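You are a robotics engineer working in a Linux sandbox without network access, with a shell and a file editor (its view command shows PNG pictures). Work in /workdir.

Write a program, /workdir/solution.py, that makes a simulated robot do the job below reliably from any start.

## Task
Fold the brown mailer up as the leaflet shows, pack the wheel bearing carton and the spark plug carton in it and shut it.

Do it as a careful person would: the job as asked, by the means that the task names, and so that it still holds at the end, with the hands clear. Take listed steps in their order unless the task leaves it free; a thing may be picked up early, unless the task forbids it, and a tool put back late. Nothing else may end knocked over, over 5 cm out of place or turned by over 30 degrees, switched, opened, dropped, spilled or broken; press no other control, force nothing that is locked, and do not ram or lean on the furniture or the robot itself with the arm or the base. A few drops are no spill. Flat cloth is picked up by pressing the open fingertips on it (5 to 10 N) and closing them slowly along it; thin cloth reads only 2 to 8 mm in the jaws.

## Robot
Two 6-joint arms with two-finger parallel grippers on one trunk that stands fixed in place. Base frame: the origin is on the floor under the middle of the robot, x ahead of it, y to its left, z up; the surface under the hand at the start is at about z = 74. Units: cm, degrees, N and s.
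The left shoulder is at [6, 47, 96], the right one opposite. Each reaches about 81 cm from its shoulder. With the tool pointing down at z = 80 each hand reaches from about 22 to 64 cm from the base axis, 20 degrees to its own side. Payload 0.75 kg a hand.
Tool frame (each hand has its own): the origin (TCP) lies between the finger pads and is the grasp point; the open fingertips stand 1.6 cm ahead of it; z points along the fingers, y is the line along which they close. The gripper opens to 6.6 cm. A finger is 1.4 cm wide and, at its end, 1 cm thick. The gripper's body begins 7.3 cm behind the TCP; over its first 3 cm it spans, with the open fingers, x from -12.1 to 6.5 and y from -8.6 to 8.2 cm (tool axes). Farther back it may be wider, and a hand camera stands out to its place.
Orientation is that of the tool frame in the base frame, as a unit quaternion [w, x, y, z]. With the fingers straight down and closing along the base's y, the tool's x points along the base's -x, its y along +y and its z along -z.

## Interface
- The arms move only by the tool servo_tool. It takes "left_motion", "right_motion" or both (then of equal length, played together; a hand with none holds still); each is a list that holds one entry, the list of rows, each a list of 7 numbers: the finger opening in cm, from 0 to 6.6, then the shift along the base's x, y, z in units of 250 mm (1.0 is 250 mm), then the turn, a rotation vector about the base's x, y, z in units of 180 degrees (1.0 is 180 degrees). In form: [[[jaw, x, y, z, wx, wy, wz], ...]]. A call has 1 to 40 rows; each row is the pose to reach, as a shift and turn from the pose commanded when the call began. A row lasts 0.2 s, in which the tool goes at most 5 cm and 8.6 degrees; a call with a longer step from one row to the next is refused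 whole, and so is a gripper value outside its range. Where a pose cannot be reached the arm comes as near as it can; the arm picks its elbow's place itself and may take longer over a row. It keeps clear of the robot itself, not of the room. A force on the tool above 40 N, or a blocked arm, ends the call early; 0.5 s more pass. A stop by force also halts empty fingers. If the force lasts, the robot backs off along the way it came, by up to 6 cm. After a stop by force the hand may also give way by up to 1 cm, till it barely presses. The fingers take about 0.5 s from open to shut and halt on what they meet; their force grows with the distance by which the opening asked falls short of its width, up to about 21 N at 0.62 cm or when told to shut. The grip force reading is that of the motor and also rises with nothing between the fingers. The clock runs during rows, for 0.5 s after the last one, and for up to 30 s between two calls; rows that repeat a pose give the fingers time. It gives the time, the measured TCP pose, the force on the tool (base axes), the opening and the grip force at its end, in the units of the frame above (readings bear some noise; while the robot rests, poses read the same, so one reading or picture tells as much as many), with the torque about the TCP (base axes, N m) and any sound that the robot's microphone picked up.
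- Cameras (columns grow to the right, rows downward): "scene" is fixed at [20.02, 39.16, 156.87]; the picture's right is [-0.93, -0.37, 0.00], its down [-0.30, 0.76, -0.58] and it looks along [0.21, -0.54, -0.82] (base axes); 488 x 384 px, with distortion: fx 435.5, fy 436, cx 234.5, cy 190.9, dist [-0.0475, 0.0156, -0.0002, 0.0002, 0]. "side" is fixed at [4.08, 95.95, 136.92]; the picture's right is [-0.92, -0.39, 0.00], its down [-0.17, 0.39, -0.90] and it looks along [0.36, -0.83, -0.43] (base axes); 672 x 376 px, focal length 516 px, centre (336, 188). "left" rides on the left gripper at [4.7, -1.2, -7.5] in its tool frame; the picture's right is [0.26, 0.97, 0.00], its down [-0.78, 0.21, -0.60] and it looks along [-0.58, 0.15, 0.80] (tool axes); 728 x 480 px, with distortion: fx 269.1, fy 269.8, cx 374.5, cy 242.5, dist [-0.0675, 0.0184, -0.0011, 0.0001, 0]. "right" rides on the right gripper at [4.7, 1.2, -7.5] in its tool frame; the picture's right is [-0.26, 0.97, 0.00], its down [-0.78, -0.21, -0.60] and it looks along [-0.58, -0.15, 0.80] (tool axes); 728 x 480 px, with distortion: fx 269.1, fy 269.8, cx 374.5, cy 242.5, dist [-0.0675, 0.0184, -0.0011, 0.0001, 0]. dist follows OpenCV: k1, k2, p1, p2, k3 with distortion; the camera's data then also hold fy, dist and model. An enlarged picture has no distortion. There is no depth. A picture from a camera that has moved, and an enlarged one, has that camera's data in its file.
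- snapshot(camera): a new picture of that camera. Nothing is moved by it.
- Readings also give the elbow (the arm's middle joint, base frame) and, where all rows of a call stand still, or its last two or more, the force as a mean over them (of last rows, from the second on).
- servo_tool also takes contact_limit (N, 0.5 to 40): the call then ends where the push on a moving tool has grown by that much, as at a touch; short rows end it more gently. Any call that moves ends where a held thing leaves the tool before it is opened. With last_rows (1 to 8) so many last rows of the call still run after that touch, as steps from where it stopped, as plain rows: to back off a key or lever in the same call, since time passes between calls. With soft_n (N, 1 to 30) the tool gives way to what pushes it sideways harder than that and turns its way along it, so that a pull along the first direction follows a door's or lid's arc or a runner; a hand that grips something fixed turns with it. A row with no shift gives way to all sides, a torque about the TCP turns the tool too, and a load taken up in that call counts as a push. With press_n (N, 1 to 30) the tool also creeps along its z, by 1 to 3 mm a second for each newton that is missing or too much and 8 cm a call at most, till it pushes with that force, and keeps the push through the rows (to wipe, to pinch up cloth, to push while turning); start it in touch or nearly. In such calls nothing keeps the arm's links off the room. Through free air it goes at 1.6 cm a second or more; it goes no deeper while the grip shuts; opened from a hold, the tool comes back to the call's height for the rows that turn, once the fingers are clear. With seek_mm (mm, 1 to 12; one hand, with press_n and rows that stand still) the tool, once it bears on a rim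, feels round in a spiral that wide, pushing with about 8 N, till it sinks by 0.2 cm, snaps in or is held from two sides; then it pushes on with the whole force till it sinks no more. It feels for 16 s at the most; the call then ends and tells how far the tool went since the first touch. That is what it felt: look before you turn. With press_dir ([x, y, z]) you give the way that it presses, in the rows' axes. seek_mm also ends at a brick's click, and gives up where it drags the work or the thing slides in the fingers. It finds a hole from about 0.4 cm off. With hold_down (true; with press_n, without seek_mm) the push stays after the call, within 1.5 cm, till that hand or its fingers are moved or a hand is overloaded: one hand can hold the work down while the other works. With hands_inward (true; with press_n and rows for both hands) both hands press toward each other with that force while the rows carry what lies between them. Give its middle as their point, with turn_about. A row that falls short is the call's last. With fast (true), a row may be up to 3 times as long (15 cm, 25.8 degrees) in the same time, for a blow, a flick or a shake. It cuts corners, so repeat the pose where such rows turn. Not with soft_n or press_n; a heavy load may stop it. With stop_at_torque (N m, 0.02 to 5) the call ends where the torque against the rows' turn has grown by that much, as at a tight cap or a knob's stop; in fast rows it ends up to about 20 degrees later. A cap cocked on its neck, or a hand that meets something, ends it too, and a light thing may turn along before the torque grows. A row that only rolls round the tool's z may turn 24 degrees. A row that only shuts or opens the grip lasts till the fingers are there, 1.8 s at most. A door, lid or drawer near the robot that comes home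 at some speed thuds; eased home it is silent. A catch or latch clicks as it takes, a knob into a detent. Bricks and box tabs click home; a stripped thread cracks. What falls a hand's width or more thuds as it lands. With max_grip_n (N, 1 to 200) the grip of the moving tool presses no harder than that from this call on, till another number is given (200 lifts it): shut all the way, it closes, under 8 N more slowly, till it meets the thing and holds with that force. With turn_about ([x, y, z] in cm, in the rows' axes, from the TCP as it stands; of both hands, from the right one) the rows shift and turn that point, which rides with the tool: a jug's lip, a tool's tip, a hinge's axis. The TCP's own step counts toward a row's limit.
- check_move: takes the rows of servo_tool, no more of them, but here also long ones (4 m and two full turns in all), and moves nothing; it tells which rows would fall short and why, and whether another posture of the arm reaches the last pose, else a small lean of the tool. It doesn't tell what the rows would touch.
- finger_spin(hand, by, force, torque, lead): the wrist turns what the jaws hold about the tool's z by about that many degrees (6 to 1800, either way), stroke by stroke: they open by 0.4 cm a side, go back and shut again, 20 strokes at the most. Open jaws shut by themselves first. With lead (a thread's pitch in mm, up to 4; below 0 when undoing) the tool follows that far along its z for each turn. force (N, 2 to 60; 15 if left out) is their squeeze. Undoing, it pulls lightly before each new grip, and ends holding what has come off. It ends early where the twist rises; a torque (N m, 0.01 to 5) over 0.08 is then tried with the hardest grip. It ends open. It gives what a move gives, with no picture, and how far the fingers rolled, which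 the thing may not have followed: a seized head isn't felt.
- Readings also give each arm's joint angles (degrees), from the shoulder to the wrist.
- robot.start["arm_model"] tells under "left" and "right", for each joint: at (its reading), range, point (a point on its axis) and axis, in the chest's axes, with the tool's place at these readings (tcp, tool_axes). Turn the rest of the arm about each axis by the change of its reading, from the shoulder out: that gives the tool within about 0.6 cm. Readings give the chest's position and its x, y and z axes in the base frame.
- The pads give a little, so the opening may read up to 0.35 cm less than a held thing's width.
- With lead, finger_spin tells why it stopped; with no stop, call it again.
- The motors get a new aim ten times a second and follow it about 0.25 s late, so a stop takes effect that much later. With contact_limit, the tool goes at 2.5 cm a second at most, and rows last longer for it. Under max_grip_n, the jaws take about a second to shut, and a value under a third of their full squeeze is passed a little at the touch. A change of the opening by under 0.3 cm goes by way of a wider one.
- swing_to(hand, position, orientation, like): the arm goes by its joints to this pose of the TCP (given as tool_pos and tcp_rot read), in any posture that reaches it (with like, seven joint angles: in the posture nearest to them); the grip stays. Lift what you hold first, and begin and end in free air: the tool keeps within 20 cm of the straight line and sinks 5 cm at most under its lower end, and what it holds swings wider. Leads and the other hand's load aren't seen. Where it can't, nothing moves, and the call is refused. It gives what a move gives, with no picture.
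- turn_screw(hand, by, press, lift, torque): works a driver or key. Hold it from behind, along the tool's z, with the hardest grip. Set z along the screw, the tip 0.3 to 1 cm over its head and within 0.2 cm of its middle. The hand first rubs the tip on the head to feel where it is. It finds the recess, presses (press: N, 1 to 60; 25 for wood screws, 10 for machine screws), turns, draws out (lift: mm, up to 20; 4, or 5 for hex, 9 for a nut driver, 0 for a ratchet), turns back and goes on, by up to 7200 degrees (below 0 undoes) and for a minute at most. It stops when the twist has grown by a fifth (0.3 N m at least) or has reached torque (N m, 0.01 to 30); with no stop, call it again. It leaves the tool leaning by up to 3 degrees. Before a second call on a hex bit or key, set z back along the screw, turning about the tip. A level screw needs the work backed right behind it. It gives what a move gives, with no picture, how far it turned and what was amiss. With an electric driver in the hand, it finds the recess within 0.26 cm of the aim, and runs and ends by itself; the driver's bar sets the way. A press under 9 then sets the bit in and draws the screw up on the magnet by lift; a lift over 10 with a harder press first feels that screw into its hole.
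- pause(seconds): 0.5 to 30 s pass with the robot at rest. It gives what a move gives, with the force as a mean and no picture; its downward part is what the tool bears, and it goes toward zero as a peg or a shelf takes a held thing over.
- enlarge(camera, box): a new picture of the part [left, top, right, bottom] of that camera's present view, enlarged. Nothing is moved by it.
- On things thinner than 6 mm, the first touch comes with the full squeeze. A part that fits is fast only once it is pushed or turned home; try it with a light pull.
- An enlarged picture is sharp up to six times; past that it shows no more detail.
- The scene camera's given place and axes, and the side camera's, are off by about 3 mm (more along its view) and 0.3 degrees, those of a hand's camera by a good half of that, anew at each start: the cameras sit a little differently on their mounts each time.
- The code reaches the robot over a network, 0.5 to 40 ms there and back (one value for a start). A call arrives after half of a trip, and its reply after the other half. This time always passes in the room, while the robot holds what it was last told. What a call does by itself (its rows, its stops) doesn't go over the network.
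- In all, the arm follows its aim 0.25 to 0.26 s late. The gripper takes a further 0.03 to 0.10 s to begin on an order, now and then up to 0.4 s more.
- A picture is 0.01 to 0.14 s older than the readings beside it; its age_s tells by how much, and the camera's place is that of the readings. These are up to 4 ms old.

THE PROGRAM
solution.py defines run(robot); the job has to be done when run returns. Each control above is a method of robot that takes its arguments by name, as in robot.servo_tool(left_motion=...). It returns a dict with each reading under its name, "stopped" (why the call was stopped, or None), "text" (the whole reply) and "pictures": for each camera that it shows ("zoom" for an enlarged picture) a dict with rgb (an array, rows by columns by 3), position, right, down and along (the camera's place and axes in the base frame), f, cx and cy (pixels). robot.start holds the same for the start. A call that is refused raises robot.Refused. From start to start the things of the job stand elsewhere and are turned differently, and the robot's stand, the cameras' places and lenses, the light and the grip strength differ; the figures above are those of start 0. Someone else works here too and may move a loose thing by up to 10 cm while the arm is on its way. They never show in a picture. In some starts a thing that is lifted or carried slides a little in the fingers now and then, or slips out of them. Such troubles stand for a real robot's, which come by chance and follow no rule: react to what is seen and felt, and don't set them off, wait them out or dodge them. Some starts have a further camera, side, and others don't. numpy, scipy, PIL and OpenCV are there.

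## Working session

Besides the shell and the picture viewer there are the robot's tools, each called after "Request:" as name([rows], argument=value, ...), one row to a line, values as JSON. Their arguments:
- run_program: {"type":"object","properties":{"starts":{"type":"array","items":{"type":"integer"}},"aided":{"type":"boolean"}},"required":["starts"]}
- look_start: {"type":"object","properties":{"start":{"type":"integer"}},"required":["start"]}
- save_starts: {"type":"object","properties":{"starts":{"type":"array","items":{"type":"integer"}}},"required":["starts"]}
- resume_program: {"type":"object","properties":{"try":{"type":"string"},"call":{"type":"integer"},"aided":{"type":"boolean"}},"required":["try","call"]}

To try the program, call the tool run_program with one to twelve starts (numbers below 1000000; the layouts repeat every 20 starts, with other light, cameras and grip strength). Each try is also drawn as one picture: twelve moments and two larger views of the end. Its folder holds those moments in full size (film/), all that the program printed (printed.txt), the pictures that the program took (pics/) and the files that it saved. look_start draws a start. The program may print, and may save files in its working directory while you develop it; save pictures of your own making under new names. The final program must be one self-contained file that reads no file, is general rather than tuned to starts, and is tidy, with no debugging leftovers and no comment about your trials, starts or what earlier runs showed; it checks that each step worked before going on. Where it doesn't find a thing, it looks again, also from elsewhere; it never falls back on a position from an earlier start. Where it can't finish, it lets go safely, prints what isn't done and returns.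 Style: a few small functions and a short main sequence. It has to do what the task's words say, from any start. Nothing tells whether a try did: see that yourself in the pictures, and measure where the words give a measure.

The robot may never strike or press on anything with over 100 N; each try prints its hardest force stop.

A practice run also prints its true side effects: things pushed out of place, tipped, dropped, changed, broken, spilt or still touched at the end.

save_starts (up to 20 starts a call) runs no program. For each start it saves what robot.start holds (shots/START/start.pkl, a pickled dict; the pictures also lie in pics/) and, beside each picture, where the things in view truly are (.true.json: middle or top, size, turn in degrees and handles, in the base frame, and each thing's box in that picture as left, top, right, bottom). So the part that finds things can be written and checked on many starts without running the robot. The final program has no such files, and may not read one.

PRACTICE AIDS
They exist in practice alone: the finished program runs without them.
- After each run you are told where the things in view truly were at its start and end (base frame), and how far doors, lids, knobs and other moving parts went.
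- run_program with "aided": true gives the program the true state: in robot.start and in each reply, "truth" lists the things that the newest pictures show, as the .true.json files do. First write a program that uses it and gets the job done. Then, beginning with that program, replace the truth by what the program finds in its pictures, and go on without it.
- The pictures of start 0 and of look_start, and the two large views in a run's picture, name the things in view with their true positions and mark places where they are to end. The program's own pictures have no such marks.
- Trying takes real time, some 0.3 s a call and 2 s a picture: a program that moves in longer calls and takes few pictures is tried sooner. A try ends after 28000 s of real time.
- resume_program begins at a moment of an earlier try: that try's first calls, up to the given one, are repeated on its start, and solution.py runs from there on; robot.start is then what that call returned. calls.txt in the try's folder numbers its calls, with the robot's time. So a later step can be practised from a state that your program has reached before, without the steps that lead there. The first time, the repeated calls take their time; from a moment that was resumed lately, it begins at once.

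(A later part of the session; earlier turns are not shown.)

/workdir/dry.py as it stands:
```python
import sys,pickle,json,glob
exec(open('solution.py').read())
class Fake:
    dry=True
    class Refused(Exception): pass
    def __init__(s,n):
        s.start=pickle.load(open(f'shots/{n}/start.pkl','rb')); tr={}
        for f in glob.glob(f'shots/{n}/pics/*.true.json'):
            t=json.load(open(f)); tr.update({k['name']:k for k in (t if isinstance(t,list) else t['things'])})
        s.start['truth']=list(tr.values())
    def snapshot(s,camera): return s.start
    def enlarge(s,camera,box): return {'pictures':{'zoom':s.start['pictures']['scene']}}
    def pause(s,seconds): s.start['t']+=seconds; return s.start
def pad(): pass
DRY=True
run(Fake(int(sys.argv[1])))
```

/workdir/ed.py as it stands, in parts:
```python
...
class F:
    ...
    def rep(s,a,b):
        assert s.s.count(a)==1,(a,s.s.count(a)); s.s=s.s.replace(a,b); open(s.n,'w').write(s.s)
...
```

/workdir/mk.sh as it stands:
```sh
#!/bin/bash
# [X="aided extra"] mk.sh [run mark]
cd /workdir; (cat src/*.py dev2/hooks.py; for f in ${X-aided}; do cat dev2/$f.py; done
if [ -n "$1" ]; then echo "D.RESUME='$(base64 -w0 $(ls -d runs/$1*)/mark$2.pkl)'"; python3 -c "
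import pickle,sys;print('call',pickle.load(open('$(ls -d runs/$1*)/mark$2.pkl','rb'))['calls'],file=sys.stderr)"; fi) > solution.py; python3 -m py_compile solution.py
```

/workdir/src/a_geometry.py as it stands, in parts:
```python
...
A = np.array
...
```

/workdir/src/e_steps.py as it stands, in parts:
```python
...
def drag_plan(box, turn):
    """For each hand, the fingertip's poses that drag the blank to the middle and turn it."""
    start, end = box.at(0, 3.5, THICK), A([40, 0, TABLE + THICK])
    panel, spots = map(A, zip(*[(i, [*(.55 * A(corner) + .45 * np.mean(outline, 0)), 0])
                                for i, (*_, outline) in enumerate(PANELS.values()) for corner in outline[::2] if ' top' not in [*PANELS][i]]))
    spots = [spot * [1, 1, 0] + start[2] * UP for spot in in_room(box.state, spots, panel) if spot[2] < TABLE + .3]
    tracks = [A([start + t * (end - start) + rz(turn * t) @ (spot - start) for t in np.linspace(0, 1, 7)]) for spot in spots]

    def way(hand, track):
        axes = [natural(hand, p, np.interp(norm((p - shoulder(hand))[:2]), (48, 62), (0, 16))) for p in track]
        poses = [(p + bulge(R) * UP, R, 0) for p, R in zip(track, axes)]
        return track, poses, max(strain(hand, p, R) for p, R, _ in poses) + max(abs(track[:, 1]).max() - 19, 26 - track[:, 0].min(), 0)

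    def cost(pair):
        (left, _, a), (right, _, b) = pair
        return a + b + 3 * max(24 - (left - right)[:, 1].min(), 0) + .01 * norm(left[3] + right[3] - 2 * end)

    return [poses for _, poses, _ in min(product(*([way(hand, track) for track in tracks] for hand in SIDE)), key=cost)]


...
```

```bash
cd /workdir && cat dev2/hooks.py dev2/aided.py dev2/dry.py lib.py mont.py ed.py
```

```text
# ---- development hooks
import pickle, base64, time
from scipy.optimize import least_squares
np.set_printoptions(precision=2, suppress=True, linewidth=250)
TRUE_NAMES = {'front wall': 'front', 'back wall': 'back', 'lid': 'lid', 'tuck flap': 'tuck'}
MID = {'front': (0, -4.6), 'back': (0, 4.6), 'lid': (0, 10.5), 'tuck': (0, 19.46)}
for s, k in HAND.items():
    TRUE_NAMES.update({f'{k} {a}': f'{k} {b}' for a, b in (('outer wall', 'outer'), ('wall top', 'top'), ('inner wall', 'inner'), ('front ear', 'front ear'), ('back ear', 'back ear'), ('lid wing', 'wing'))})
    MID.update({k + ' outer': (8.58 * s, 0), k + ' top': (14.47 * s, 0), k + ' inner': (14.96 * s, 0), k + ' front ear': (8.34 * s, -7.59), k + ' back ear': (8.34 * s, 7.6), k + ' wing': (7.77 * s, 14.88)})
def short(k): return ''.join(w[0].upper() if w in SIDE else w[:1] if len(k.split()) == 3 else w[:3] for w in k.split()) if ' ' in k else k
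def true_state(tr, prior):
    st = dict(prior); piv = []; fresh = set()
    if 'brown mailer' in tr:
        m = tr['brown mailer']; st.update(x=m['centre'][0], y=m['centre'][1], yaw=prior['yaw'] + wrap(m['yaw'] - prior['yaw']))
    for n, t in tr.items():
        k = TRUE_NAMES.get(n[13:])
        if k: st[k] = t['now']; piv.append((k, t['pivot'])); fresh.add(k)
    def f(x):
        M = place({**st, 'x': x[0], 'y': x[1], 'yaw': x[2]})
        return np.r_[x[0] - st['x'], x[1] - st['y'], (x[2] - st['yaw']) * .1, np.ravel([apply(M[k], [*MID[k], 0])[:2] - p[:2] for k, p in piv])]
    x = least_squares(f, [st['x'], st['y'], st['yaw']], loss='cauchy', f_scale=.1).x
    st.update(x=x[0], y=x[1], yaw=x[2]); return st, fresh
class D: cell = box = None; truth = {}; pics = 0; calls = 0; log = []; views = []; step = ''; shown = {}; offset = np.zeros(3); allt = {}; AIDED = True; RESUME = None; STOP = 99
def report(*a): print('  #', *[round(x, 2) if isinstance(x, float) else x for x in a])
_call = Cell.call
def call(self, control, **kw):
    D.cell = self; D.calls += 1
    r = _call(self, control, **kw); D.truth.update(t := {t['name']: t for t in r.get('truth', [])}); D.allt.update(t)
    if control in ('snapshot', 'enlarge'):
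        pic = r['pictures']['zoom' if control == 'enlarge' else kw['camera']]
        D.views.append((kw['camera'], D.pics, {k: v for k, v in pic.items() if k != 'rgb'}, {k: v for k, v in r.items() if k not in ('text', 'pictures', 'truth')})); D.pics += 1
    else:
        odd = [l[:260] for l in r['text'].split('\n') if l.strip() and not l.startswith(('t:', 'left_', 'right_', 'chest', 'truth'))]
        if odd: print('  TEXT t%.0f' % r['t'], odd)
    return r
Cell.call = call
def show(tag, st):
    ch = {k: v for k, v in st.items() if abs(v - D.shown.get(k, 0)) > (.25 if k in 'xy' else 1.4)}; D.shown.update(ch); c = D.cell
    arms = ' '.join('%s%.1f/%.0fN/j%.1f' % (a.hand[0], norm(a.goal[0] - a.pose()[0]), norm(c.reply[a.hand + '_force']), a.opening) for a in c.arm.values() if norm(a.goal[0] - a.aside) > .1)
    print(f"  {tag} t{c.reply['t']:.0f} [{arms}]", ' '.join(f'{short(k)}={v:.1f}' if k in 'xy' else f'{short(k)}={v:.0f}' for k, v in ch.items()))
def record(kind, **kw):
    D.log.append(dict(kind=kind, step=D.step, t=D.cell.reply['t'], views=D.views, cal=dict(D.cell.cal), holder=D.box.holder, cartons={k: v for k, v in D.allt.items() if k in CARTONS}, **kw)); D.views = []
def peek(tag, picture=True):
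    if not D.AIDED: return show(tag, {})
    D.truth = {}; D.views = []
    if picture:
        for cam in D.cell.fixed: D.cell.view(cam, D.box.at(0, 2, 5), 14)
    else: D.cell.view('right')
    st, fresh = true_state(D.truth, D.box.state); show('.' + tag, {k: st[k] for k in (*fresh, 'x', 'y', 'yaw')})
    record('peek', tag=tag, true=st, fresh=fresh)
def aided_measure(self):
    D.truth = {}; D.views = []; expected = dict(self.state)
    flat = self['back'] < 30
    self.cell.views(self.at(0, 3.5, 0 if flat else 7), 26 if flat else 19)
    st, fresh = true_state(D.truth, self.state); show('look', st)
    record('look', expected=expected, true=dict(st), fresh=fresh); self.state = st
def aided_cartons(cell, box):
    D.views = []; cell.views(A([40, -22, TABLE]), 22); record('cartons', state=dict(box.state)); out = {}
    for name, size in CARTONS.items():
        t = D.allt[name]; out[name] = Carton(A([*t['centre'][:2], TABLE]), t['yaw'], size)
    print('  cartons', [(D.allt[n]['centre'], D.allt[n]['yaw'], D.allt[n].get('tilt')) for n in CARTONS])
    return out
_calibrate = calibrate
def calibrate(views, state, cal):
    st, ag = _calibrate(views, state, cal); record('survey', state=dict(st))
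    if D.AIDED:
        true = true_state(D.allt, st)[0]; print('  survey error', A([st[k] - true[k] for k in ('x', 'y', 'yaw')]))
        D.offset = (A([st['x'] - true['x'], st['y'] - true['y']]), st['yaw'] - true['yaw'], A([true['x'], true['y']]))
        for h in SIDE: cal[h] = shifted(h, cal[h])
    return st, ag
def shifted(h, off):
    """joint errors expressed in the true frame"""
    d, a, c = D.offset; P = [A([x, y, z]) for x in (30, 48) for y in (-8, 8) for z in (75, 85)]
    Q = [inverse(h, p, natural(h, p, l) @ rz(r)) for p, l, r in zip(P, (0, 10, 30, 20, 30, 15, 10, 5), (0, 80, -80, 40, -40, 90, 0, -90))]
    want = [A([*c, 0]) + rz(-a) @ (forward(h, q + off)[0] - [*(c + d), 0]) for q in Q]
    return least_squares(lambda o: np.r_[np.ravel([forward(h, q + o)[0] - w for q, w in zip(Q, want)]), (o - off) * .15], off).x
def wrap_step(i, f):
    def g(cell, box, *a):
        D.cell, D.box, D.step = cell, box, f'{f.__name__}{list(a)}'
        if D.RESUME:
            d = pickle.loads(base64.b64decode(D.RESUME))
            if i < d['next']: return
            for s, arm in cell.arm.items(): arm.__dict__.update(d['arms'][s])
            cell.cal.update(d['cal']); cell.fixed = {k: {**v, 'rgb': np.zeros(v['rgb'], np.uint8)} for k, v in d['fixed'].items()}
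            box.__dict__.update(d['box']); D.calls = d['calls']; D.allt = d['allt']; D.RESUME = None
        if i >= D.STOP: return
        D.allt.update({t['name']: t for t in cell.robot.start.get('truth', []) if t['name'] not in D.allt})
        print('=====', i, D.step, 'call', D.calls, 't%.0f' % cell.reply['t'])
        try: f(cell, box, *a)
        finally: pickle.dump(D.log, open('log.pkl', 'wb'))
        pickle.dump(dict(next=i + 1, calls=D.calls, allt=D.allt, cal=cell.cal, box={k: v for k, v in box.__dict__.items() if k != 'cell'},
                         arms={s: {k: v for k, v in a.__dict__.items() if k != 'cell'} for s, a in cell.arm.items()},
                         fixed={k: {**v, 'rgb': v['rgb'].shape} for k, v in cell.fixed.items()}), open(f'mark{i + 1}.pkl', 'wb'))
    g.__name__ = f.__name__
    return g
STEPS = [(wrap_step(i, f), *a) for i, (f, *a) in enumerate(STEPS)]
_run = run
def run(robot):
    try: _run(robot)
    except Exception:
        import traceback; print(traceback.format_exc())
    print(' \n' * 1200)
Mailer.measure = aided_measure; find_cartons = aided_cartons
import sys,glob,json
exec(open('/workdir/solution.py').read())
def shot(n):
    st=pickle.load(open(f'/workdir/shots/{n}/start.pkl','rb')); tr={}
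    for f in glob.glob(f'/workdir/shots/{n}/pics/*.true.json'): tr.update({k['name']:k for k in json.load(open(f))['things']})
    return st,tr
GRID=np.stack(np.meshgrid(*[np.linspace(0,1,4)]*3),-1).reshape(-1,3)
def hand_points(p,R,jaw,which=slice(None)):
    B=hand_boxes(jaw)[which]; return (B[:,None,:,0]+GRID*(B[:,None,:,1]-B[:,None,:,0])).reshape(-1,3)@R.T+p
def hand_dist(P,p,R,jaw,which=slice(None)):
    B=hand_boxes(jaw)[which]; Q=(P-p)@R; d=np.maximum(B[None,:,:,0]-Q[:,None],Q[:,None]-B[None,:,:,1])
    return (norm(np.maximum(d,0))+np.minimum(d.max(2),0)).min(0)
G=np.stack(np.meshgrid(np.arange(-21,21,1.),np.arange(-11,25,1.)),-1).reshape(-1,2)
FP=[(i,(*g,0)) for i,k in enumerate(PANELS) for g in G if cv2.pointPolygonTest(A(PANELS[k][3],'f'),tuple(map(float,g)),False)>0]
PP=np.r_[EDGE_PANEL,[f[0] for f in FP]]; PT=np.r_[EDGE,[f[1] for f in FP]]; NAMES=list(PANELS)
def move(cell,paths,step=2,turn=6.5,touching=False,**o):
    length=max(map(len,paths.values())); plans=dict(zip(paths,subdivide([a.complete(p,length) for a,p in paths.items()],step,turn)))
    n=len(next(iter(plans.values()))); bad={}
    def low(k,v):
        if v<bad.get(k,(1,))[0]: bad[k]=(v,i+1)
    room=in_room(D.box.state,PT,PP) if D.box.state else None
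    for i in range(n):
        P={a:plans[a][i] if a in plans else (*a.goal,a.jaw) for a in cell.arm.values()}; L,R=P.values()
        low('hands',min(hand_dist(hand_points(*L),*R).min(),hand_dist(hand_points(*R),*L).min()))
        for a in plans:
            h=a.hand[0]; Q=hand_points(*P[a],[0,1,2,3,4,8,12]); low(h+'table',Q[:,2].min()-TABLE); low(h+'plat',np.maximum(Q[:,0]-18,Q[:,2]-83.5).min())
            Q=hand_points(*P[a]); low(h+'shirt',np.maximum(23-Q[:,1],Q[:,2]-80).min())
            q=inverse(a.hand,*P[a][:2]); Dd=norm(stretch(a.hand,*P[a][:2]))
            low(h+'D',(60.2-Dd)*2+.5); low(h+'J6lo',q[4]/12); low(h+'J6hi',(126-q[4])/3); low(h+'J7',(175-abs(q[5]))/4); low(h+'J5',(175-abs(q[3]))/10); low(h+'J2',(70-q[1])/2)
            if room is not None:
                d=hand_dist(room,*P[a],slice(5)) if 0 else None
                for nm,w,m in (('',slice(5),.5),('f:',slice(5,13),.9)):
                    if nm and (touching or step<1.6): continue
                    B=hand_boxes(P[a][2])[w]; Q=(room-P[a][0])@P[a][1]; d=np.maximum(B[None,:,:,0]-Q[:,None],Q[:,None]-B[None,:,:,1]); d=(norm(np.maximum(d,0))+np.minimum(d.max(2),0)).min(1)
                    low(h+' '+nm+short(NAMES[PP[d.argmin()]]),d.min()+m)
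    if bad:
        import inspect; fr=[f for f in inspect.stack() if f.function not in('move','go','work','travel','reach','grip','<module>','<listcomp>','g','run')]
        print('   !!','<'.join(f'{f.function}:{f.lineno}' for f in fr[:2]),' '.join('%s %.1f@%d/%d'%(k,v,i,n) for k,(v,i) in bad.items()))
    for a,pl in plans.items(): a.goal=pl[-1][:2]; a.jaw=pl[-1][2]; a.opening=max(a.jaw,0); a.joints=inverse(a.hand,*a.goal)
    cell.reply['t']+=n*.2+.5
Cell.move=move
def wait(c,s): c.reply['t']+=s
Cell.wait=wait; Cell.view=lambda *a,**k:None; peek=lambda *a:None; report=lambda *a:None; check_grip=lambda *a:None
st,tr=shot(int(sys.argv[1]))
def measure(b): D.pics+=1
Mailer.measure=measure
find_blank=lambda v:(true_state(tr,dict(dict.fromkeys(CREASES,0.),yaw=0))[0],1); calibrate=lambda v,s,c:(s,1)
CAR={n:Carton(A([*tr[n]['centre'][:2],TABLE]),tr[n]['yaw'],CARTONS[n]) for n in CARTONS}
find_cartons=lambda c,b:dict(CAR)
_pick=pick
def pick(cell,box,name,target,choices):
    w,(p,R)=_pick(cell,box,name,target,choices); CAR[name]=Carton(target,np.degrees(np.arctan2(-R[0,1],R[1,1])),CARTONS[name]); print('   to',target,R[:,2]); return w,(p,R)
latch0=latch
def latch(c,b,s): latch0(c,b,s); return False
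class Fake: start=st
import os; os.chdir('/tmp')
if len(sys.argv)>2: D.STOP=int(sys.argv[2])
_run(Fake); print('looks',D.pics,'t',st['t'])
import pickle,json,glob,sys,time,os
for f in sorted(glob.glob('/workdir/src/[ab]_*.py')): exec(open(f).read())
np.set_printoptions(precision=2,suppress=True,linewidth=200)
def shot(n):
    st=pickle.load(open(f'/workdir/shots/{n}/start.pkl','rb')); tr={}
    for f in glob.glob(f'/workdir/shots/{n}/pics/*.true.json'): tr.update({k['name']:k for k in json.load(open(f))['things']})
    return st,tr
def overlay(v,state=None):
    im=v.picture['rgb'][...,::-1].copy(); im[v.robot>.5]=im[v.robot>.5]//2+A([60,0,60],np.uint8)
    if state:
        for p in v.contour(state,v.T)[2]: cv2.circle(im,tuple(np.round(p).astype(int)),1,(0,0,255),-1)
    return im
def montage(ims,cols,W,name='/workdir/pics/m.png'):
    ims=[cv2.resize(i,None,fx=(s:=min(W/i.shape[1],W*.75/i.shape[0])),fy=s,interpolation=cv2.INTER_AREA if s<1 else cv2.INTER_CUBIC) for i in ims]; H=max(i.shape[0] for i in ims)
    out=np.zeros((H*((len(ims)+cols-1)//cols),W*cols,3),np.uint8)
    for k,i in enumerate(ims): out[k//cols*H:k//cols*H+i.shape[0],k%cols*W:k%cols*W+i.shape[1]]=i[:,:W]
    cv2.imwrite(name,out)
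import sys,glob,cv2,numpy as np,os
# mont.py [run] pattern cols width [start end]
a=sys.argv[1:]
run=sorted(glob.glob('/workdir/runs/*'),key=lambda s:int(os.path.basename(s).split('_')[0]))[-1] if a[0]=='-' else glob.glob(f'/workdir/runs/{a[0]}*')[0]
fs=sorted(f for p in a[1].split(',') for f in glob.glob(f'{run}/{p}.png')+glob.glob(f'{run}/{p}.jpg')); fs=[f for f in fs if '/000_' not in f]
cols=int(a[2]);W=int(a[3])
if len(a)>4: fs=eval('fs['+a[4]+']')
ims=[]
for f in fs:
    im=cv2.imread(f); s=min(W/im.shape[1],W*.79/im.shape[0]); im=cv2.resize(im,None,fx=s,fy=s,interpolation=cv2.INTER_AREA if s<1 else cv2.INTER_CUBIC)
    cv2.putText(im,os.path.basename(f)[:-4],(4,16),0,.5,(0,255,255),1); ims.append(im)
H=max(i.shape[0] for i in ims)
out=np.zeros((H*((len(ims)+cols-1)//cols),W*cols,3),np.uint8)
for k,i in enumerate(ims): out[k//cols*H:k//cols*H+i.shape[0],k%cols*W:k%cols*W+i.shape[1]]=i[:,:W]
cv2.imwrite('/workdir/pics/m.png',out); print(run,len(fs),out.shape)
import sys
class F:
    def __init__(s,n): s.n='/workdir/src/'+n if '/' not in n else n; s.s=open(s.n).read()
    def rep(s,a,b):
        assert s.s.count(a)==1,(a,s.s.count(a)); s.s=s.s.replace(a,b); open(s.n,'w').write(s.s)
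    def between(s,a,b,new):
        i=s.s.index(a); j=s.s.index(b,i) if b else len(s.s); s.s=s.s[:i]+new+s.s[j:]; open(s.n,'w').write(s.s)
```

```bash
cd /workdir && python3 - <<'E'
from ed import F
F('e_steps.py').rep(".55 * A(corner) + .45 * np.mean(outline, 0)), 0])",".5 * A(corner) + (np.min(outline, 0) + np.max(outline, 0)) / 4), 0])")
E
./mk.sh && for s in 4 10; do python3 dev2/dry.py $s 4 2>&1 | grep -v '^ *$' | head -20; done
```

```text
===== 0 survey[] call 0 t0
===== 1 set_aside['wheel bearing carton'] call 0 t41
   to [ 28.  -27.   74.1] [-0.17  0.   -0.98]
===== 2 set_aside['spark plug carton'] call 0 t55
   to [ 47.  -27.   74.1] [ 0.  0. -1.]
===== 3 align[] call 0 t69
The mailer is packed and shut.
looks 7 t 96.49999999999996
===== 0 survey[] call 0 t0
===== 1 set_aside['wheel bearing carton'] call 0 t42
   to [ 28.  -27.   74.1] [ 0.  0. -1.]
===== 2 set_aside['spark plug carton'] call 0 t56
   to [ 47.  -27.   74.1] [ 0.  0. -1.]
===== 3 align[] call 0 t70
The mailer is packed and shut.
looks 9 t 111.39999999999996
```

Request:
run_program(starts=[0,1,4,7,10,11,12,14,16,17,18,19], aided=true)

```text
start 0: the program ran to its end; ended at 5 s after 3 calls; force stops 0; side effects: none; picture: runs/044_start0/film.png
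truly, at the start (base frame, cm): brown mailer middle [38.1, -1.4, 74.1], turned -81.0 degrees; wheel bearing carton middle [38.2, -27.2, 74.8], turned 102.0 degrees; brown mailer inside top [38.5, -1.3, 74.2], turned -81.0 degrees; spark plug carton middle [56.6, -22.1, 75.0], turned -37.0 degrees; brown mailer right inner wall middle [41.0, -19.0, 74.1], turned to -0.0 degrees (shut 90.0, open 0.0); brown mailer right wall top middle [40.5, -15.9, 74.1], turned to -0.0 degrees (shut 90.0, open 0.0); brown mailer right outer wall middle [39.9, -12.8, 74.1], turned to -0.0 degrees (shut 90.0, open 0.0); brown mailer right front ear middle [32.5, -12.8, 74.1], turned to -0.0 degrees (shut 90.0, open 0.0); brown mailer right back ear middle [47.0, -10.4, 74.1], turned to 0.0 degrees (shut 90.0, open 0.0); brown mailer right lid wing middle [54.5, -8.8, 74.1], turned to 0.0 degrees (shut 90.0, open 0.0); brown mailer left front ear middle [29.1, 7.6, 74.1], turned to -0.0 degrees (shut 90.0, open 0.0); brown mailer front wall middle [30.7, -2.6, 74.1], turned to 0.0 degrees (shut 90.0, open 0.0); brown mailer left outer wall middle [36.2, 10.0, 74.1], turned to -0.0 degrees (shut 90.0, open 0.0); brown mailer left wall top middle [35.7, 13.1, 74.1], turned to -0.0 degrees (shut 90.0, open 0.0); brown mailer back wall middle [45.5, -0.2, 74.1], turned to -0.0 degrees (shut 90.0, open 0.0); brown mailer left inner wall middle [35.2, 16.2, 74.1], turned to -0.0 degrees (shut 90.0, open 0.0)
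truly, at the end (base frame, cm): brown mailer middle [38.1, -1.4, 74.1], turned -81.0 degrees; wheel bearing carton middle [38.2, -27.2, 74.8], turned 102.0 degrees; brown mailer inside top [38.5, -1.3, 74.2], turned -81.0 degrees; spark plug carton middle [56.6, -22.1, 75.0], turned -37.0 degrees; brown mailer left inner wall middle [35.2, 16.2, 74.1], turned to -0.0 degrees (shut 90.0, open 0.0); brown mailer right front ear middle [32.5, -12.8, 74.1], turned to -0.0 degrees (shut 90.0, open 0.0); brown mailer left wall top middle [35.7, 13.1, 74.1], turned to -0.0 degrees (shut 90.0, open 0.0); brown mailer right inner wall middle [41.0, -19.0, 74.1], turned to -0.0 degrees (shut 90.0, open 0.0); brown mailer right wall top middle [40.5, -15.9, 74.1], turned to -0.0 degrees (shut 90.0, open 0.0); brown mailer right outer wall middle [39.9, -12.8, 74.1], turned to -0.0 degrees (shut 90.0, open 0.0); brown mailer left outer wall middle [36.2, 10.0, 74.1], turned to -0.0 degrees (shut 90.0, open 0.0); brown mailer left front ear middle [29.1, 7.6, 74.1], turned to -0.0 degrees (shut 90.0, open 0.0); brown mailer left back ear middle [43.7, 10.0, 74.1], turned to 0.0 degrees (shut 90.0, open 0.0); brown mailer front wall middle [30.7, -2.6, 74.1], turned to 0.0 degrees (shut 90.0, open 0.0); brown mailer right back ear middle [47.0, -10.4, 74.1], turned to 0.0 degrees (shut 90.0, open 0.0); folded work t-shirt middle [45.2, 40.5, 76.9], turned -89.0 degrees
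truly, parts that move: brown mailer right inner wall turns from 90 (shut) to 0 (open) degrees: -0 at the start, -0 to -0 on the way, -0 at the end; brown mailer right wall top turns from 90 (shut) to 0 (open) degrees: -0 at the start, -0 to -0 on the way, -0 at the end; brown mailer right outer wall turns from 90 (shut) to 0 (open) degrees: -0 at the start, -0 to -0 on the way, -0 at the end; brown mailer right front ear turns from 90 (shut) to 0 (open) degrees: -0 at the start, -0 to -0 on the way, -0 at the end; brown mailer right back ear turns from 90 (shut) to 0 (open) degrees: 0 at the start, 0 to 0 on the way, 0 at the end; brown mailer right lid wing turns from 90 (shut) to 0 (open) degrees: 0 at the start, 0 to 0 on the way, 0 at the end; brown mailer left front ear turns from 90 (shut) to 0 (open) degrees: -0 at the start, -0 to -0 on the way, -0 at the end; brown mailer front wall turns from 90 (shut) to 0 (open) degrees: 0 at the start, 0 to 0 on the way, 0 at the end
, z = reply[hand + '_tcp_rot']
                 ~~~~~^^^^^^^^^^^^^^^^^^^
KeyError: 'left_tcp_rot'

start 1: the program ran to its end; ended at 7 s after 3 calls; force stops 0; side effects: none; picture: runs/044_start1/film.png
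truly, at the start (base frame, cm): brown mailer middle [41.5, 6.9, 74.1], turned -152.0 degrees; wheel bearing carton middle [60.6, -27.1, 74.8], turned 25.0 degrees; brown mailer inside top [41.7, 6.5, 74.2], turned -152.0 degrees; spark plug carton middle [40.6, -32.6, 75.0], turned 15.0 degrees; brown mailer right front ear middle [28.9, 8.6, 74.1], turned to -0.0 degrees (shut 90.0, open 0.0); brown mailer right outer wall middle [31.3, 1.5, 74.1], turned to -0.0 degrees (shut 90.0, open 0.0); brown mailer right wall top middle [28.4, 0.0, 74.1], turned to -0.0 degrees (shut 90.0, open 0.0); brown mailer right inner wall middle [25.7, -1.4, 74.1], turned to -0.0 degrees (shut 90.0, open 0.0); brown mailer right back ear middle [35.8, -4.5, 74.1], turned to 0.0 degrees (shut 90.0, open 0.0); brown mailer front wall middle [38.0, 13.5, 74.1], turned to 0.0 degrees (shut 90.0, open 0.0); brown mailer back wall middle [45.0, 0.2, 74.1], turned to -0.0 degrees (shut 90.0, open 0.0); brown mailer right lid wing middle [39.7, -11.1, 74.1], turned to 0.0 degrees (shut 90.0, open 0.0); brown mailer left front ear middle [47.2, 18.2, 74.1], turned to -0.0 degrees (shut 90.0, open 0.0); brown mailer lid middle [48.4, -6.4, 74.1], turned to -0.0 degrees (shut 90.0, open 0.0); brown mailer left outer wall middle [51.7, 12.2, 74.1], turned to -0.0 degrees (shut 90.0, open 0.0); brown mailer left back ear middle [54.1, 5.1, 74.1], turned to 0.0 degrees (shut 90.0, open 0.0)
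truly, at the end (base frame, cm): brown mailer middle [41.5, 6.9, 74.1], turned -152.0 degrees; wheel bearing carton middle [60.6, -27.1, 74.8], turned 25.0 degrees; brown mailer inside top [41.7, 6.5, 74.2], turned -152.0 degrees; spark plug carton middle [40.6, -32.6, 75.0], turned 15.0 degrees; brown mailer front wall middle [38.0, 13.5, 74.1], turned to 0.0 degrees (shut 90.0, open 0.0); brown mailer right front ear middle [28.9, 8.6, 74.1], turned to -0.0 degrees (shut 90.0, open 0.0); brown mailer right lid wing middle [39.7, -11.1, 74.1], turned to 0.0 degrees (shut 90.0, open 0.0); brown mailer left front ear middle [47.2, 18.2, 74.1], turned to -0.0 degrees (shut 90.0, open 0.0); brown mailer right back ear middle [35.8, -4.5, 74.1], turned to 0.0 degrees (shut 90.0, open 0.0); folded work t-shirt middle [45.2, 40.5, 76.9], turned -89.0 degrees; brown mailer right inner wall middle [25.7, -1.4, 74.1], turned to -0.0 degrees (shut 90.0, open 0.0); brown mailer right outer wall middle [31.3, 1.5, 74.1], turned to -0.0 degrees (shut 90.0, open 0.0); folded work t-shirt middle [44.7, 40.7, 74.9], turned -91.0 degrees; brown mailer right wall top middle [28.4, 0.0, 74.1], turned to -0.0 degrees (shut 90.0, open 0.0); brown mailer tuck flap middle [51.7, -12.7, 74.1], turned to -0.0 degrees (shut 90.0, open 0.0); brown mailer left outer wall middle [51.7, 12.2, 74.1], turned to -0.0 degrees (shut 90.0, open 0.0)
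truly, parts that move: brown mailer right front ear turns from 90 (shut) to 0 (open) degrees: -0 at the start, -0 to -0 on the way, -0 at the end; brown mailer right outer wall turns from 90 (shut) to 0 (open) degrees: -0 at the start, -0 to -0 on the way, -0 at the end; brown mailer right wall top turns from 90 (shut) to 0 (open) degrees: -0 at the start, -0 to -0 on the way, -0 at the end; brown mailer right inner wall turns from 90 (shut) to 0 (open) degrees: -0 at the start, -0 to -0 on the way, -0 at the end; brown mailer right back ear turns from 90 (shut) to 0 (open) degrees: 0 at the start, 0 to 0 on the way, 0 at the end; brown mailer front wall turns from 90 (shut) to 0 (open) degrees: 0 at the start, 0 to 0 on the way, 0 at the end; brown mailer back wall turns from 90 (shut) to 0 (open) degrees: -0 at the start, -0 to -0 on the way, -0 at the end; brown mailer right lid wing turns from 90 (shut) to 0 (open) degrees: 0 at the start, 0 to 0 on the way, 0 at the end
, z = reply[hand + '_tcp_rot']
                 ~~~~~^^^^^^^^^^^^^^^^^^^
KeyError: 'left_tcp_rot'

start 4: the program ran to its end; ended at 6 s after 3 calls; force stops 0; side effects: none; picture: runs/044_start4/film.png
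truly, at the start (base frame, cm): brown mailer middle [40.0, 5.6, 74.1], turned 175.0 degrees; wheel bearing carton middle [29.5, -22.6, 74.8], turned -13.0 degrees; brown mailer inside top [39.9, 5.2, 74.2], turned 175.0 degrees; spark plug carton middle [45.3, -25.4, 75.0], turned -125.0 degrees; brown mailer right front ear middle [30.4, 13.9, 74.1], turned to -0.0 degrees (shut 90.0, open 0.0); brown mailer right outer wall middle [28.5, 6.7, 74.1], turned to -0.0 degrees (shut 90.0, open 0.0); brown mailer front wall middle [40.7, 13.1, 74.1], turned to 0.0 degrees (shut 90.0, open 0.0); brown mailer right wall top middle [25.3, 7.0, 74.1], turned to -0.0 degrees (shut 90.0, open 0.0); brown mailer right inner wall middle [22.2, 7.3, 74.1], turned to -0.0 degrees (shut 90.0, open 0.0); brown mailer right back ear middle [29.0, -0.8, 74.1], turned to 0.0 degrees (shut 90.0, open 0.0); brown mailer back wall middle [39.3, -1.9, 74.1], turned to -0.0 degrees (shut 90.0, open 0.0); brown mailer left front ear middle [50.9, 12.0, 74.1], turned to -0.0 degrees (shut 90.0, open 0.0); brown mailer left outer wall middle [51.5, 4.6, 74.1], turned to -0.0 degrees (shut 90.0, open 0.0); brown mailer tuck flap middle [37.9, -16.4, 74.1], turned to -0.0 degrees (shut 90.0, open 0.0); brown mailer right lid wing middle [28.7, -8.4, 74.1], turned to 0.0 degrees (shut 90.0, open 0.0); brown mailer left back ear middle [49.6, -2.7, 74.1], turned to 0.0 degrees (shut 90.0, open 0.0)
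truly, at the end (base frame, cm): brown mailer middle [40.0, 5.6, 74.1], turned 175.0 degrees; wheel bearing carton middle [29.5, -22.6, 74.8], turned -13.0 degrees; brown mailer inside top [39.9, 5.2, 74.2], turned 175.0 degrees; spark plug carton middle [45.3, -25.4, 75.0], turned -125.0 degrees; brown mailer right front ear middle [30.4, 13.9, 74.1], turned to -0.0 degrees (shut 90.0, open 0.0); brown mailer tuck flap middle [37.9, -16.4, 74.1], turned to -0.0 degrees (shut 90.0, open 0.0); brown mailer front wall middle [40.7, 13.1, 74.1], turned to 0.0 degrees (shut 90.0, open 0.0); brown mailer right lid wing middle [28.7, -8.4, 74.1], turned to 0.0 degrees (shut 90.0, open 0.0); brown mailer right outer wall middle [28.5, 6.7, 74.1], turned to -0.0 degrees (shut 90.0, open 0.0); brown mailer lid middle [38.6, -9.3, 74.1], turned to -0.0 degrees (shut 90.0, open 0.0); brown mailer right wall top middle [25.3, 7.0, 74.1], turned to -0.0 degrees (shut 90.0, open 0.0); brown mailer right inner wall middle [22.2, 7.3, 74.1], turned to -0.0 degrees (shut 90.0, open 0.0); folded work t-shirt middle [45.2, 40.5, 76.9], turned -89.0 degrees; brown mailer right back ear middle [29.0, -0.8, 74.1], turned to 0.0 degrees (shut 90.0, open 0.0); folded work t-shirt middle [44.7, 40.7, 74.9], turned -91.0 degrees; brown mailer left lid wing middle [48.5, -10.3, 74.1], turned to 0.0 degrees (shut 90.0, open 0.0)
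truly, parts that move: brown mailer right front ear turns from 90 (shut) to 0 (open) degrees: -0 at the start, -0 to -0 on the way, -0 at the end; brown mailer right outer wall turns from 90 (shut) to 0 (open) degrees: -0 at the start, -0 to -0 on the way, -0 at the end; brown mailer front wall turns from 90 (shut) to 0 (open) degrees: 0 at the start, 0 to 0 on the way, 0 at the end; brown mailer right wall top turns from 90 (shut) to 0 (open) degrees: -0 at the start, -0 to -0 on the way, -0 at the end; brown mailer right inner wall turns from 90 (shut) to 0 (open) degrees: -0 at the start, -0 to -0 on the way, -0 at the end; brown mailer right back ear turns from 90 (shut) to 0 (open) degrees: 0 at the start, 0 to 0 on the way, 0 at the end; brown mailer back wall turns from 90 (shut) to 0 (open) degrees: -0 at the start, -0 to -0 on the way, -0 at the end; brown mailer left front ear turns from 90 (shut) to 0 (open) degrees: -0 at the start, -0 to -0 on the way, -0 at the end
, z = reply[hand + '_tcp_rot']
                 ~~~~~^^^^^^^^^^^^^^^^^^^
KeyError: 'left_tcp_rot'

start 7: the program ran to its end; ended at 5 s after 3 calls; force stops 0; side effects: none; picture: runs/044_start7/film.png
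truly, at the start (base frame, cm): brown mailer middle [36.2, 5.3, 74.1], turned -59.0 degrees; wheel bearing carton middle [41.9, -13.5, 74.9], turned 121.0 degrees; brown mailer inside top [36.6, 5.5, 74.2], turned -59.0 degrees; spark plug carton middle [52.3, -23.1, 75.0], turned -100.0 degrees; brown mailer left outer wall middle [30.2, 15.1, 74.1], turned to -0.0 degrees (shut 90.0, open 0.0); brown mailer back wall middle [42.7, 9.2, 74.1], turned to -0.0 degrees (shut 90.0, open 0.0); brown mailer front wall middle [29.8, 1.4, 74.1], turned to 0.0 degrees (shut 90.0, open 0.0); brown mailer left back ear middle [37.1, 17.9, 74.1], turned to 0.0 degrees (shut 90.0, open 0.0); brown mailer left front ear middle [24.6, 10.2, 74.1], turned to 0.0 degrees (shut 90.0, open 0.0); brown mailer left wall top middle [28.6, 17.9, 74.1], turned to -0.0 degrees (shut 90.0, open 0.0); brown mailer left inner wall middle [26.9, 20.5, 74.1], turned to -0.0 degrees (shut 90.0, open 0.0); brown mailer lid middle [49.0, 13.1, 74.1], turned to 0.0 degrees (shut 90.0, open 0.0); brown mailer right front ear middle [35.3, -7.4, 74.1], turned to 0.0 degrees (shut 90.0, open 0.0); brown mailer right outer wall middle [42.3, -4.6, 74.1], turned to -0.0 degrees (shut 90.0, open 0.0); brown mailer left lid wing middle [43.9, 21.6, 74.1], turned to -0.0 degrees (shut 90.0, open 0.0); brown mailer right back ear middle [47.9, 0.3, 74.1], turned to -0.0 degrees (shut 90.0, open 0.0)
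truly, at the end (base frame, cm): brown mailer middle [36.2, 5.3, 74.1], turned -59.0 degrees; wheel bearing carton middle [41.9, -13.5, 74.9], turned 121.0 degrees; brown mailer inside top [36.6, 5.5, 74.2], turned -59.0 degrees; spark plug carton middle [52.3, -23.1, 75.0], turned -100.0 degrees; brown mailer left inner wall middle [26.9, 20.5, 74.1], turned to -0.0 degrees (shut 90.0, open 0.0); brown mailer left wall top middle [28.6, 17.9, 74.1], turned to -0.0 degrees (shut 90.0, open 0.0); brown mailer left outer wall middle [30.2, 15.1, 74.1], turned to -0.0 degrees (shut 90.0, open 0.0); brown mailer left back ear middle [37.1, 17.9, 74.1], turned to 0.0 degrees (shut 90.0, open 0.0); brown mailer left lid wing middle [43.9, 21.6, 74.1], turned to -0.0 degrees (shut 90.0, open 0.0); brown mailer left front ear middle [24.6, 10.2, 74.1], turned to 0.0 degrees (shut 90.0, open 0.0); brown mailer right front ear middle [35.3, -7.4, 74.1], turned to 0.0 degrees (shut 90.0, open 0.0); brown mailer back wall middle [42.7, 9.2, 74.1], turned to -0.0 degrees (shut 90.0, open 0.0); brown mailer right inner wall middle [45.6, -9.9, 74.1], turned to 0.0 degrees (shut 90.0, open 0.0); brown mailer right wall top middle [43.9, -7.3, 74.1], turned to -0.0 degrees (shut 90.0, open 0.0); brown mailer lid middle [49.0, 13.1, 74.1], turned to 0.0 degrees (shut 90.0, open 0.0); brown mailer right outer wall middle [42.3, -4.6, 74.1], turned to -0.0 degrees (shut 90.0, open 0.0)
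truly, parts that move: brown mailer left outer wall turns from 90 (shut) to 0 (open) degrees: -0 at the start, -0 to -0 on the way, -0 at the end; brown mailer back wall turns from 90 (shut) to 0 (open) degrees: -0 at the start, -0 to -0 on the way, -0 at the end; brown mailer front wall turns from 90 (shut) to 0 (open) degrees: 0 at the start, 0 to 0 on the way, 0 at the end; brown mailer left back ear turns from 90 (shut) to 0 (open) degrees: 0 at the start, 0 to 0 on the way, 0 at the end; brown mailer left front ear turns from 90 (shut) to 0 (open) degrees: 0 at the start, 0 to 0 on the way, 0 at the end; brown mailer left wall top turns from 90 (shut) to 0 (open) degrees: -0 at the start, -0 to -0 on the way, -0 at the end; brown mailer left inner wall turns from 90 (shut) to 0 (open) degrees: -0 at the start, -0 to -0 on the way, -0 at the end; brown mailer lid turns from 90 (shut) to 0 (open) degrees: 0 at the start, 0 to 0 on the way, 0 at the end
, z = reply[hand + '_tcp_rot']
                 ~~~~~^^^^^^^^^^^^^^^^^^^
KeyError: 'left_tcp_rot'

start 10: the program ran to its end; ended at 6 s after 3 calls; force stops 0; side effects: none; picture: runs/044_start10/film.png
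truly, at the start (base frame, cm): brown mailer middle [36.8, 2.5, 74.1], turned 112.0 degrees; wheel bearing carton middle [51.7, -25.5, 74.8], turned 101.0 degrees; brown mailer inside top [36.4, 2.4, 74.2], turned 112.0 degrees; spark plug carton middle [45.1, -29.8, 75.0], turned -110.0 degrees; brown mailer back wall middle [29.8, -0.3, 74.1], turned to -0.0 degrees (shut 90.0, open 0.0); brown mailer front wall middle [43.7, 5.3, 74.1], turned to 0.0 degrees (shut 90.0, open 0.0); brown mailer right outer wall middle [32.4, 13.2, 74.1], turned to -0.0 degrees (shut 90.0, open 0.0); brown mailer right back ear middle [26.1, 9.3, 74.1], turned to 0.0 degrees (shut 90.0, open 0.0); brown mailer right front ear middle [39.7, 14.9, 74.1], turned to -0.0 degrees (shut 90.0, open 0.0); brown mailer right wall top middle [31.2, 16.2, 74.1], turned to -0.0 degrees (shut 90.0, open 0.0); brown mailer left outer wall middle [41.1, -8.2, 74.1], turned to -0.0 degrees (shut 90.0, open 0.0); brown mailer left back ear middle [33.8, -9.8, 74.1], turned to 0.0 degrees (shut 90.0, open 0.0); brown mailer lid middle [22.9, -3.1, 74.1], turned to -0.0 degrees (shut 90.0, open 0.0); brown mailer left front ear middle [47.5, -4.3, 74.1], turned to -0.0 degrees (shut 90.0, open 0.0); brown mailer right inner wall middle [30.1, 19.0, 74.1], turned to -0.0 degrees (shut 90.0, open 0.0); brown mailer right lid wing middle [19.1, 6.1, 74.1], turned to 0.0 degrees (shut 90.0, open 0.0)
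truly, at the end (base frame, cm): brown mailer middle [36.8, 2.5, 74.1], turned 112.0 degrees; wheel bearing carton middle [51.7, -25.5, 74.8], turned 101.0 degrees; brown mailer inside top [36.4, 2.4, 74.2], turned 112.0 degrees; spark plug carton middle [45.1, -29.8, 75.0], turned -110.0 degrees; brown mailer right inner wall middle [30.1, 19.0, 74.1], turned to -0.0 degrees (shut 90.0, open 0.0); brown mailer right wall top middle [31.2, 16.2, 74.1], turned to -0.0 degrees (shut 90.0, open 0.0); brown mailer right outer wall middle [32.4, 13.2, 74.1], turned to -0.0 degrees (shut 90.0, open 0.0); brown mailer left lid wing middle [26.6, -12.3, 74.1], turned to 0.0 degrees (shut 90.0, open 0.0); brown mailer right front ear middle [39.7, 14.9, 74.1], turned to -0.0 degrees (shut 90.0, open 0.0); brown mailer left back ear middle [33.8, -9.8, 74.1], turned to 0.0 degrees (shut 90.0, open 0.0); brown mailer right back ear middle [26.1, 9.3, 74.1], turned to 0.0 degrees (shut 90.0, open 0.0); brown mailer left inner wall middle [43.5, -14.0, 74.1], turned to -0.0 degrees (shut 90.0, open 0.0); brown mailer left wall top middle [42.3, -11.1, 74.1], turned to -0.0 degrees (shut 90.0, open 0.0); brown mailer left outer wall middle [41.1, -8.2, 74.1], turned to -0.0 degrees (shut 90.0, open 0.0); brown mailer right lid wing middle [19.1, 6.1, 74.1], turned to 0.0 degrees (shut 90.0, open 0.0); folded work t-shirt middle [45.2, 40.5, 76.9], turned -89.0 degrees
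truly, parts that move: brown mailer back wall turns from 90 (shut) to 0 (open) degrees: -0 at the start, -0 to -0 on the way, -0 at the end; brown mailer front wall turns from 90 (shut) to 0 (open) degrees: 0 at the start, 0 to 0 on the way, 0 at the end; brown mailer right outer wall turns from 90 (shut) to 0 (open) degrees: -0 at the start, -0 to -0 on the way, -0 at the end; brown mailer right back ear turns from 90 (shut) to 0 (open) degrees: 0 at the start, 0 to 0 on the way, 0 at the end; brown mailer right front ear turns from 90 (shut) to 0 (open) degrees: -0 at the start, -0 to -0 on the way, -0 at the end; brown mailer right wall top turns from 90 (shut) to 0 (open) degrees: -0 at the start, -0 to -0 on the way, -0 at the end; brown mailer left outer wall turns from 90 (shut) to 0 (open) degrees: -0 at the start, -0 to -0 on the way, -0 at the end; brown mailer left back ear turns from 90 (shut) to 0 (open) degrees: 0 at the start, 0 to 0 on the way, 0 at the end
, z = reply[hand + '_tcp_rot']
                 ~~~~~^^^^^^^^^^^^^^^^^^^
KeyError: 'left_tcp_rot'

start 11: the program ran to its end; ended at 6 s after 3 calls; force stops 0; side effects: none; picture: runs/044_start11/film.png
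truly, at the start (base frame, cm): brown mailer middle [33.5, 6.5, 74.1], turned -157.0 degrees; wheel bearing carton middle [52.8, -19.2, 74.8], turned -123.0 degrees; brown mailer inside top [33.6, 6.1, 74.2], turned -157.0 degrees; spark plug carton middle [22.8, -23.7, 75.0], turned -111.0 degrees; brown mailer front wall middle [30.5, 13.4, 74.1], turned to 0.0 degrees (shut 90.0, open 0.0); brown mailer left front ear middle [40.0, 17.3, 74.1], turned to -0.0 degrees (shut 90.0, open 0.0); brown mailer left outer wall middle [44.1, 11.1, 74.1], turned to -0.0 degrees (shut 90.0, open 0.0); brown mailer back wall middle [36.4, -0.4, 74.1], turned to -0.0 degrees (shut 90.0, open 0.0); brown mailer right front ear middle [21.1, 9.2, 74.1], turned to -0.0 degrees (shut 90.0, open 0.0); brown mailer left wall top middle [47.0, 12.3, 74.1], turned to -0.0 degrees (shut 90.0, open 0.0); brown mailer right outer wall middle [22.8, 2.0, 74.1], turned to -0.0 degrees (shut 90.0, open 0.0); brown mailer left back ear middle [45.8, 3.8, 74.1], turned to 0.0 degrees (shut 90.0, open 0.0); brown mailer tuck flap middle [42.2, -13.8, 74.1], turned to -0.0 degrees (shut 90.0, open 0.0); brown mailer right back ear middle [26.9, -4.3, 74.1], turned to 0.0 degrees (shut 90.0, open 0.0); brown mailer left inner wall middle [49.9, 13.5, 74.1], turned to -0.0 degrees (shut 90.0, open 0.0); brown mailer right wall top middle [19.9, 0.7, 74.1], turned to -0.0 degrees (shut 90.0, open 0.0)
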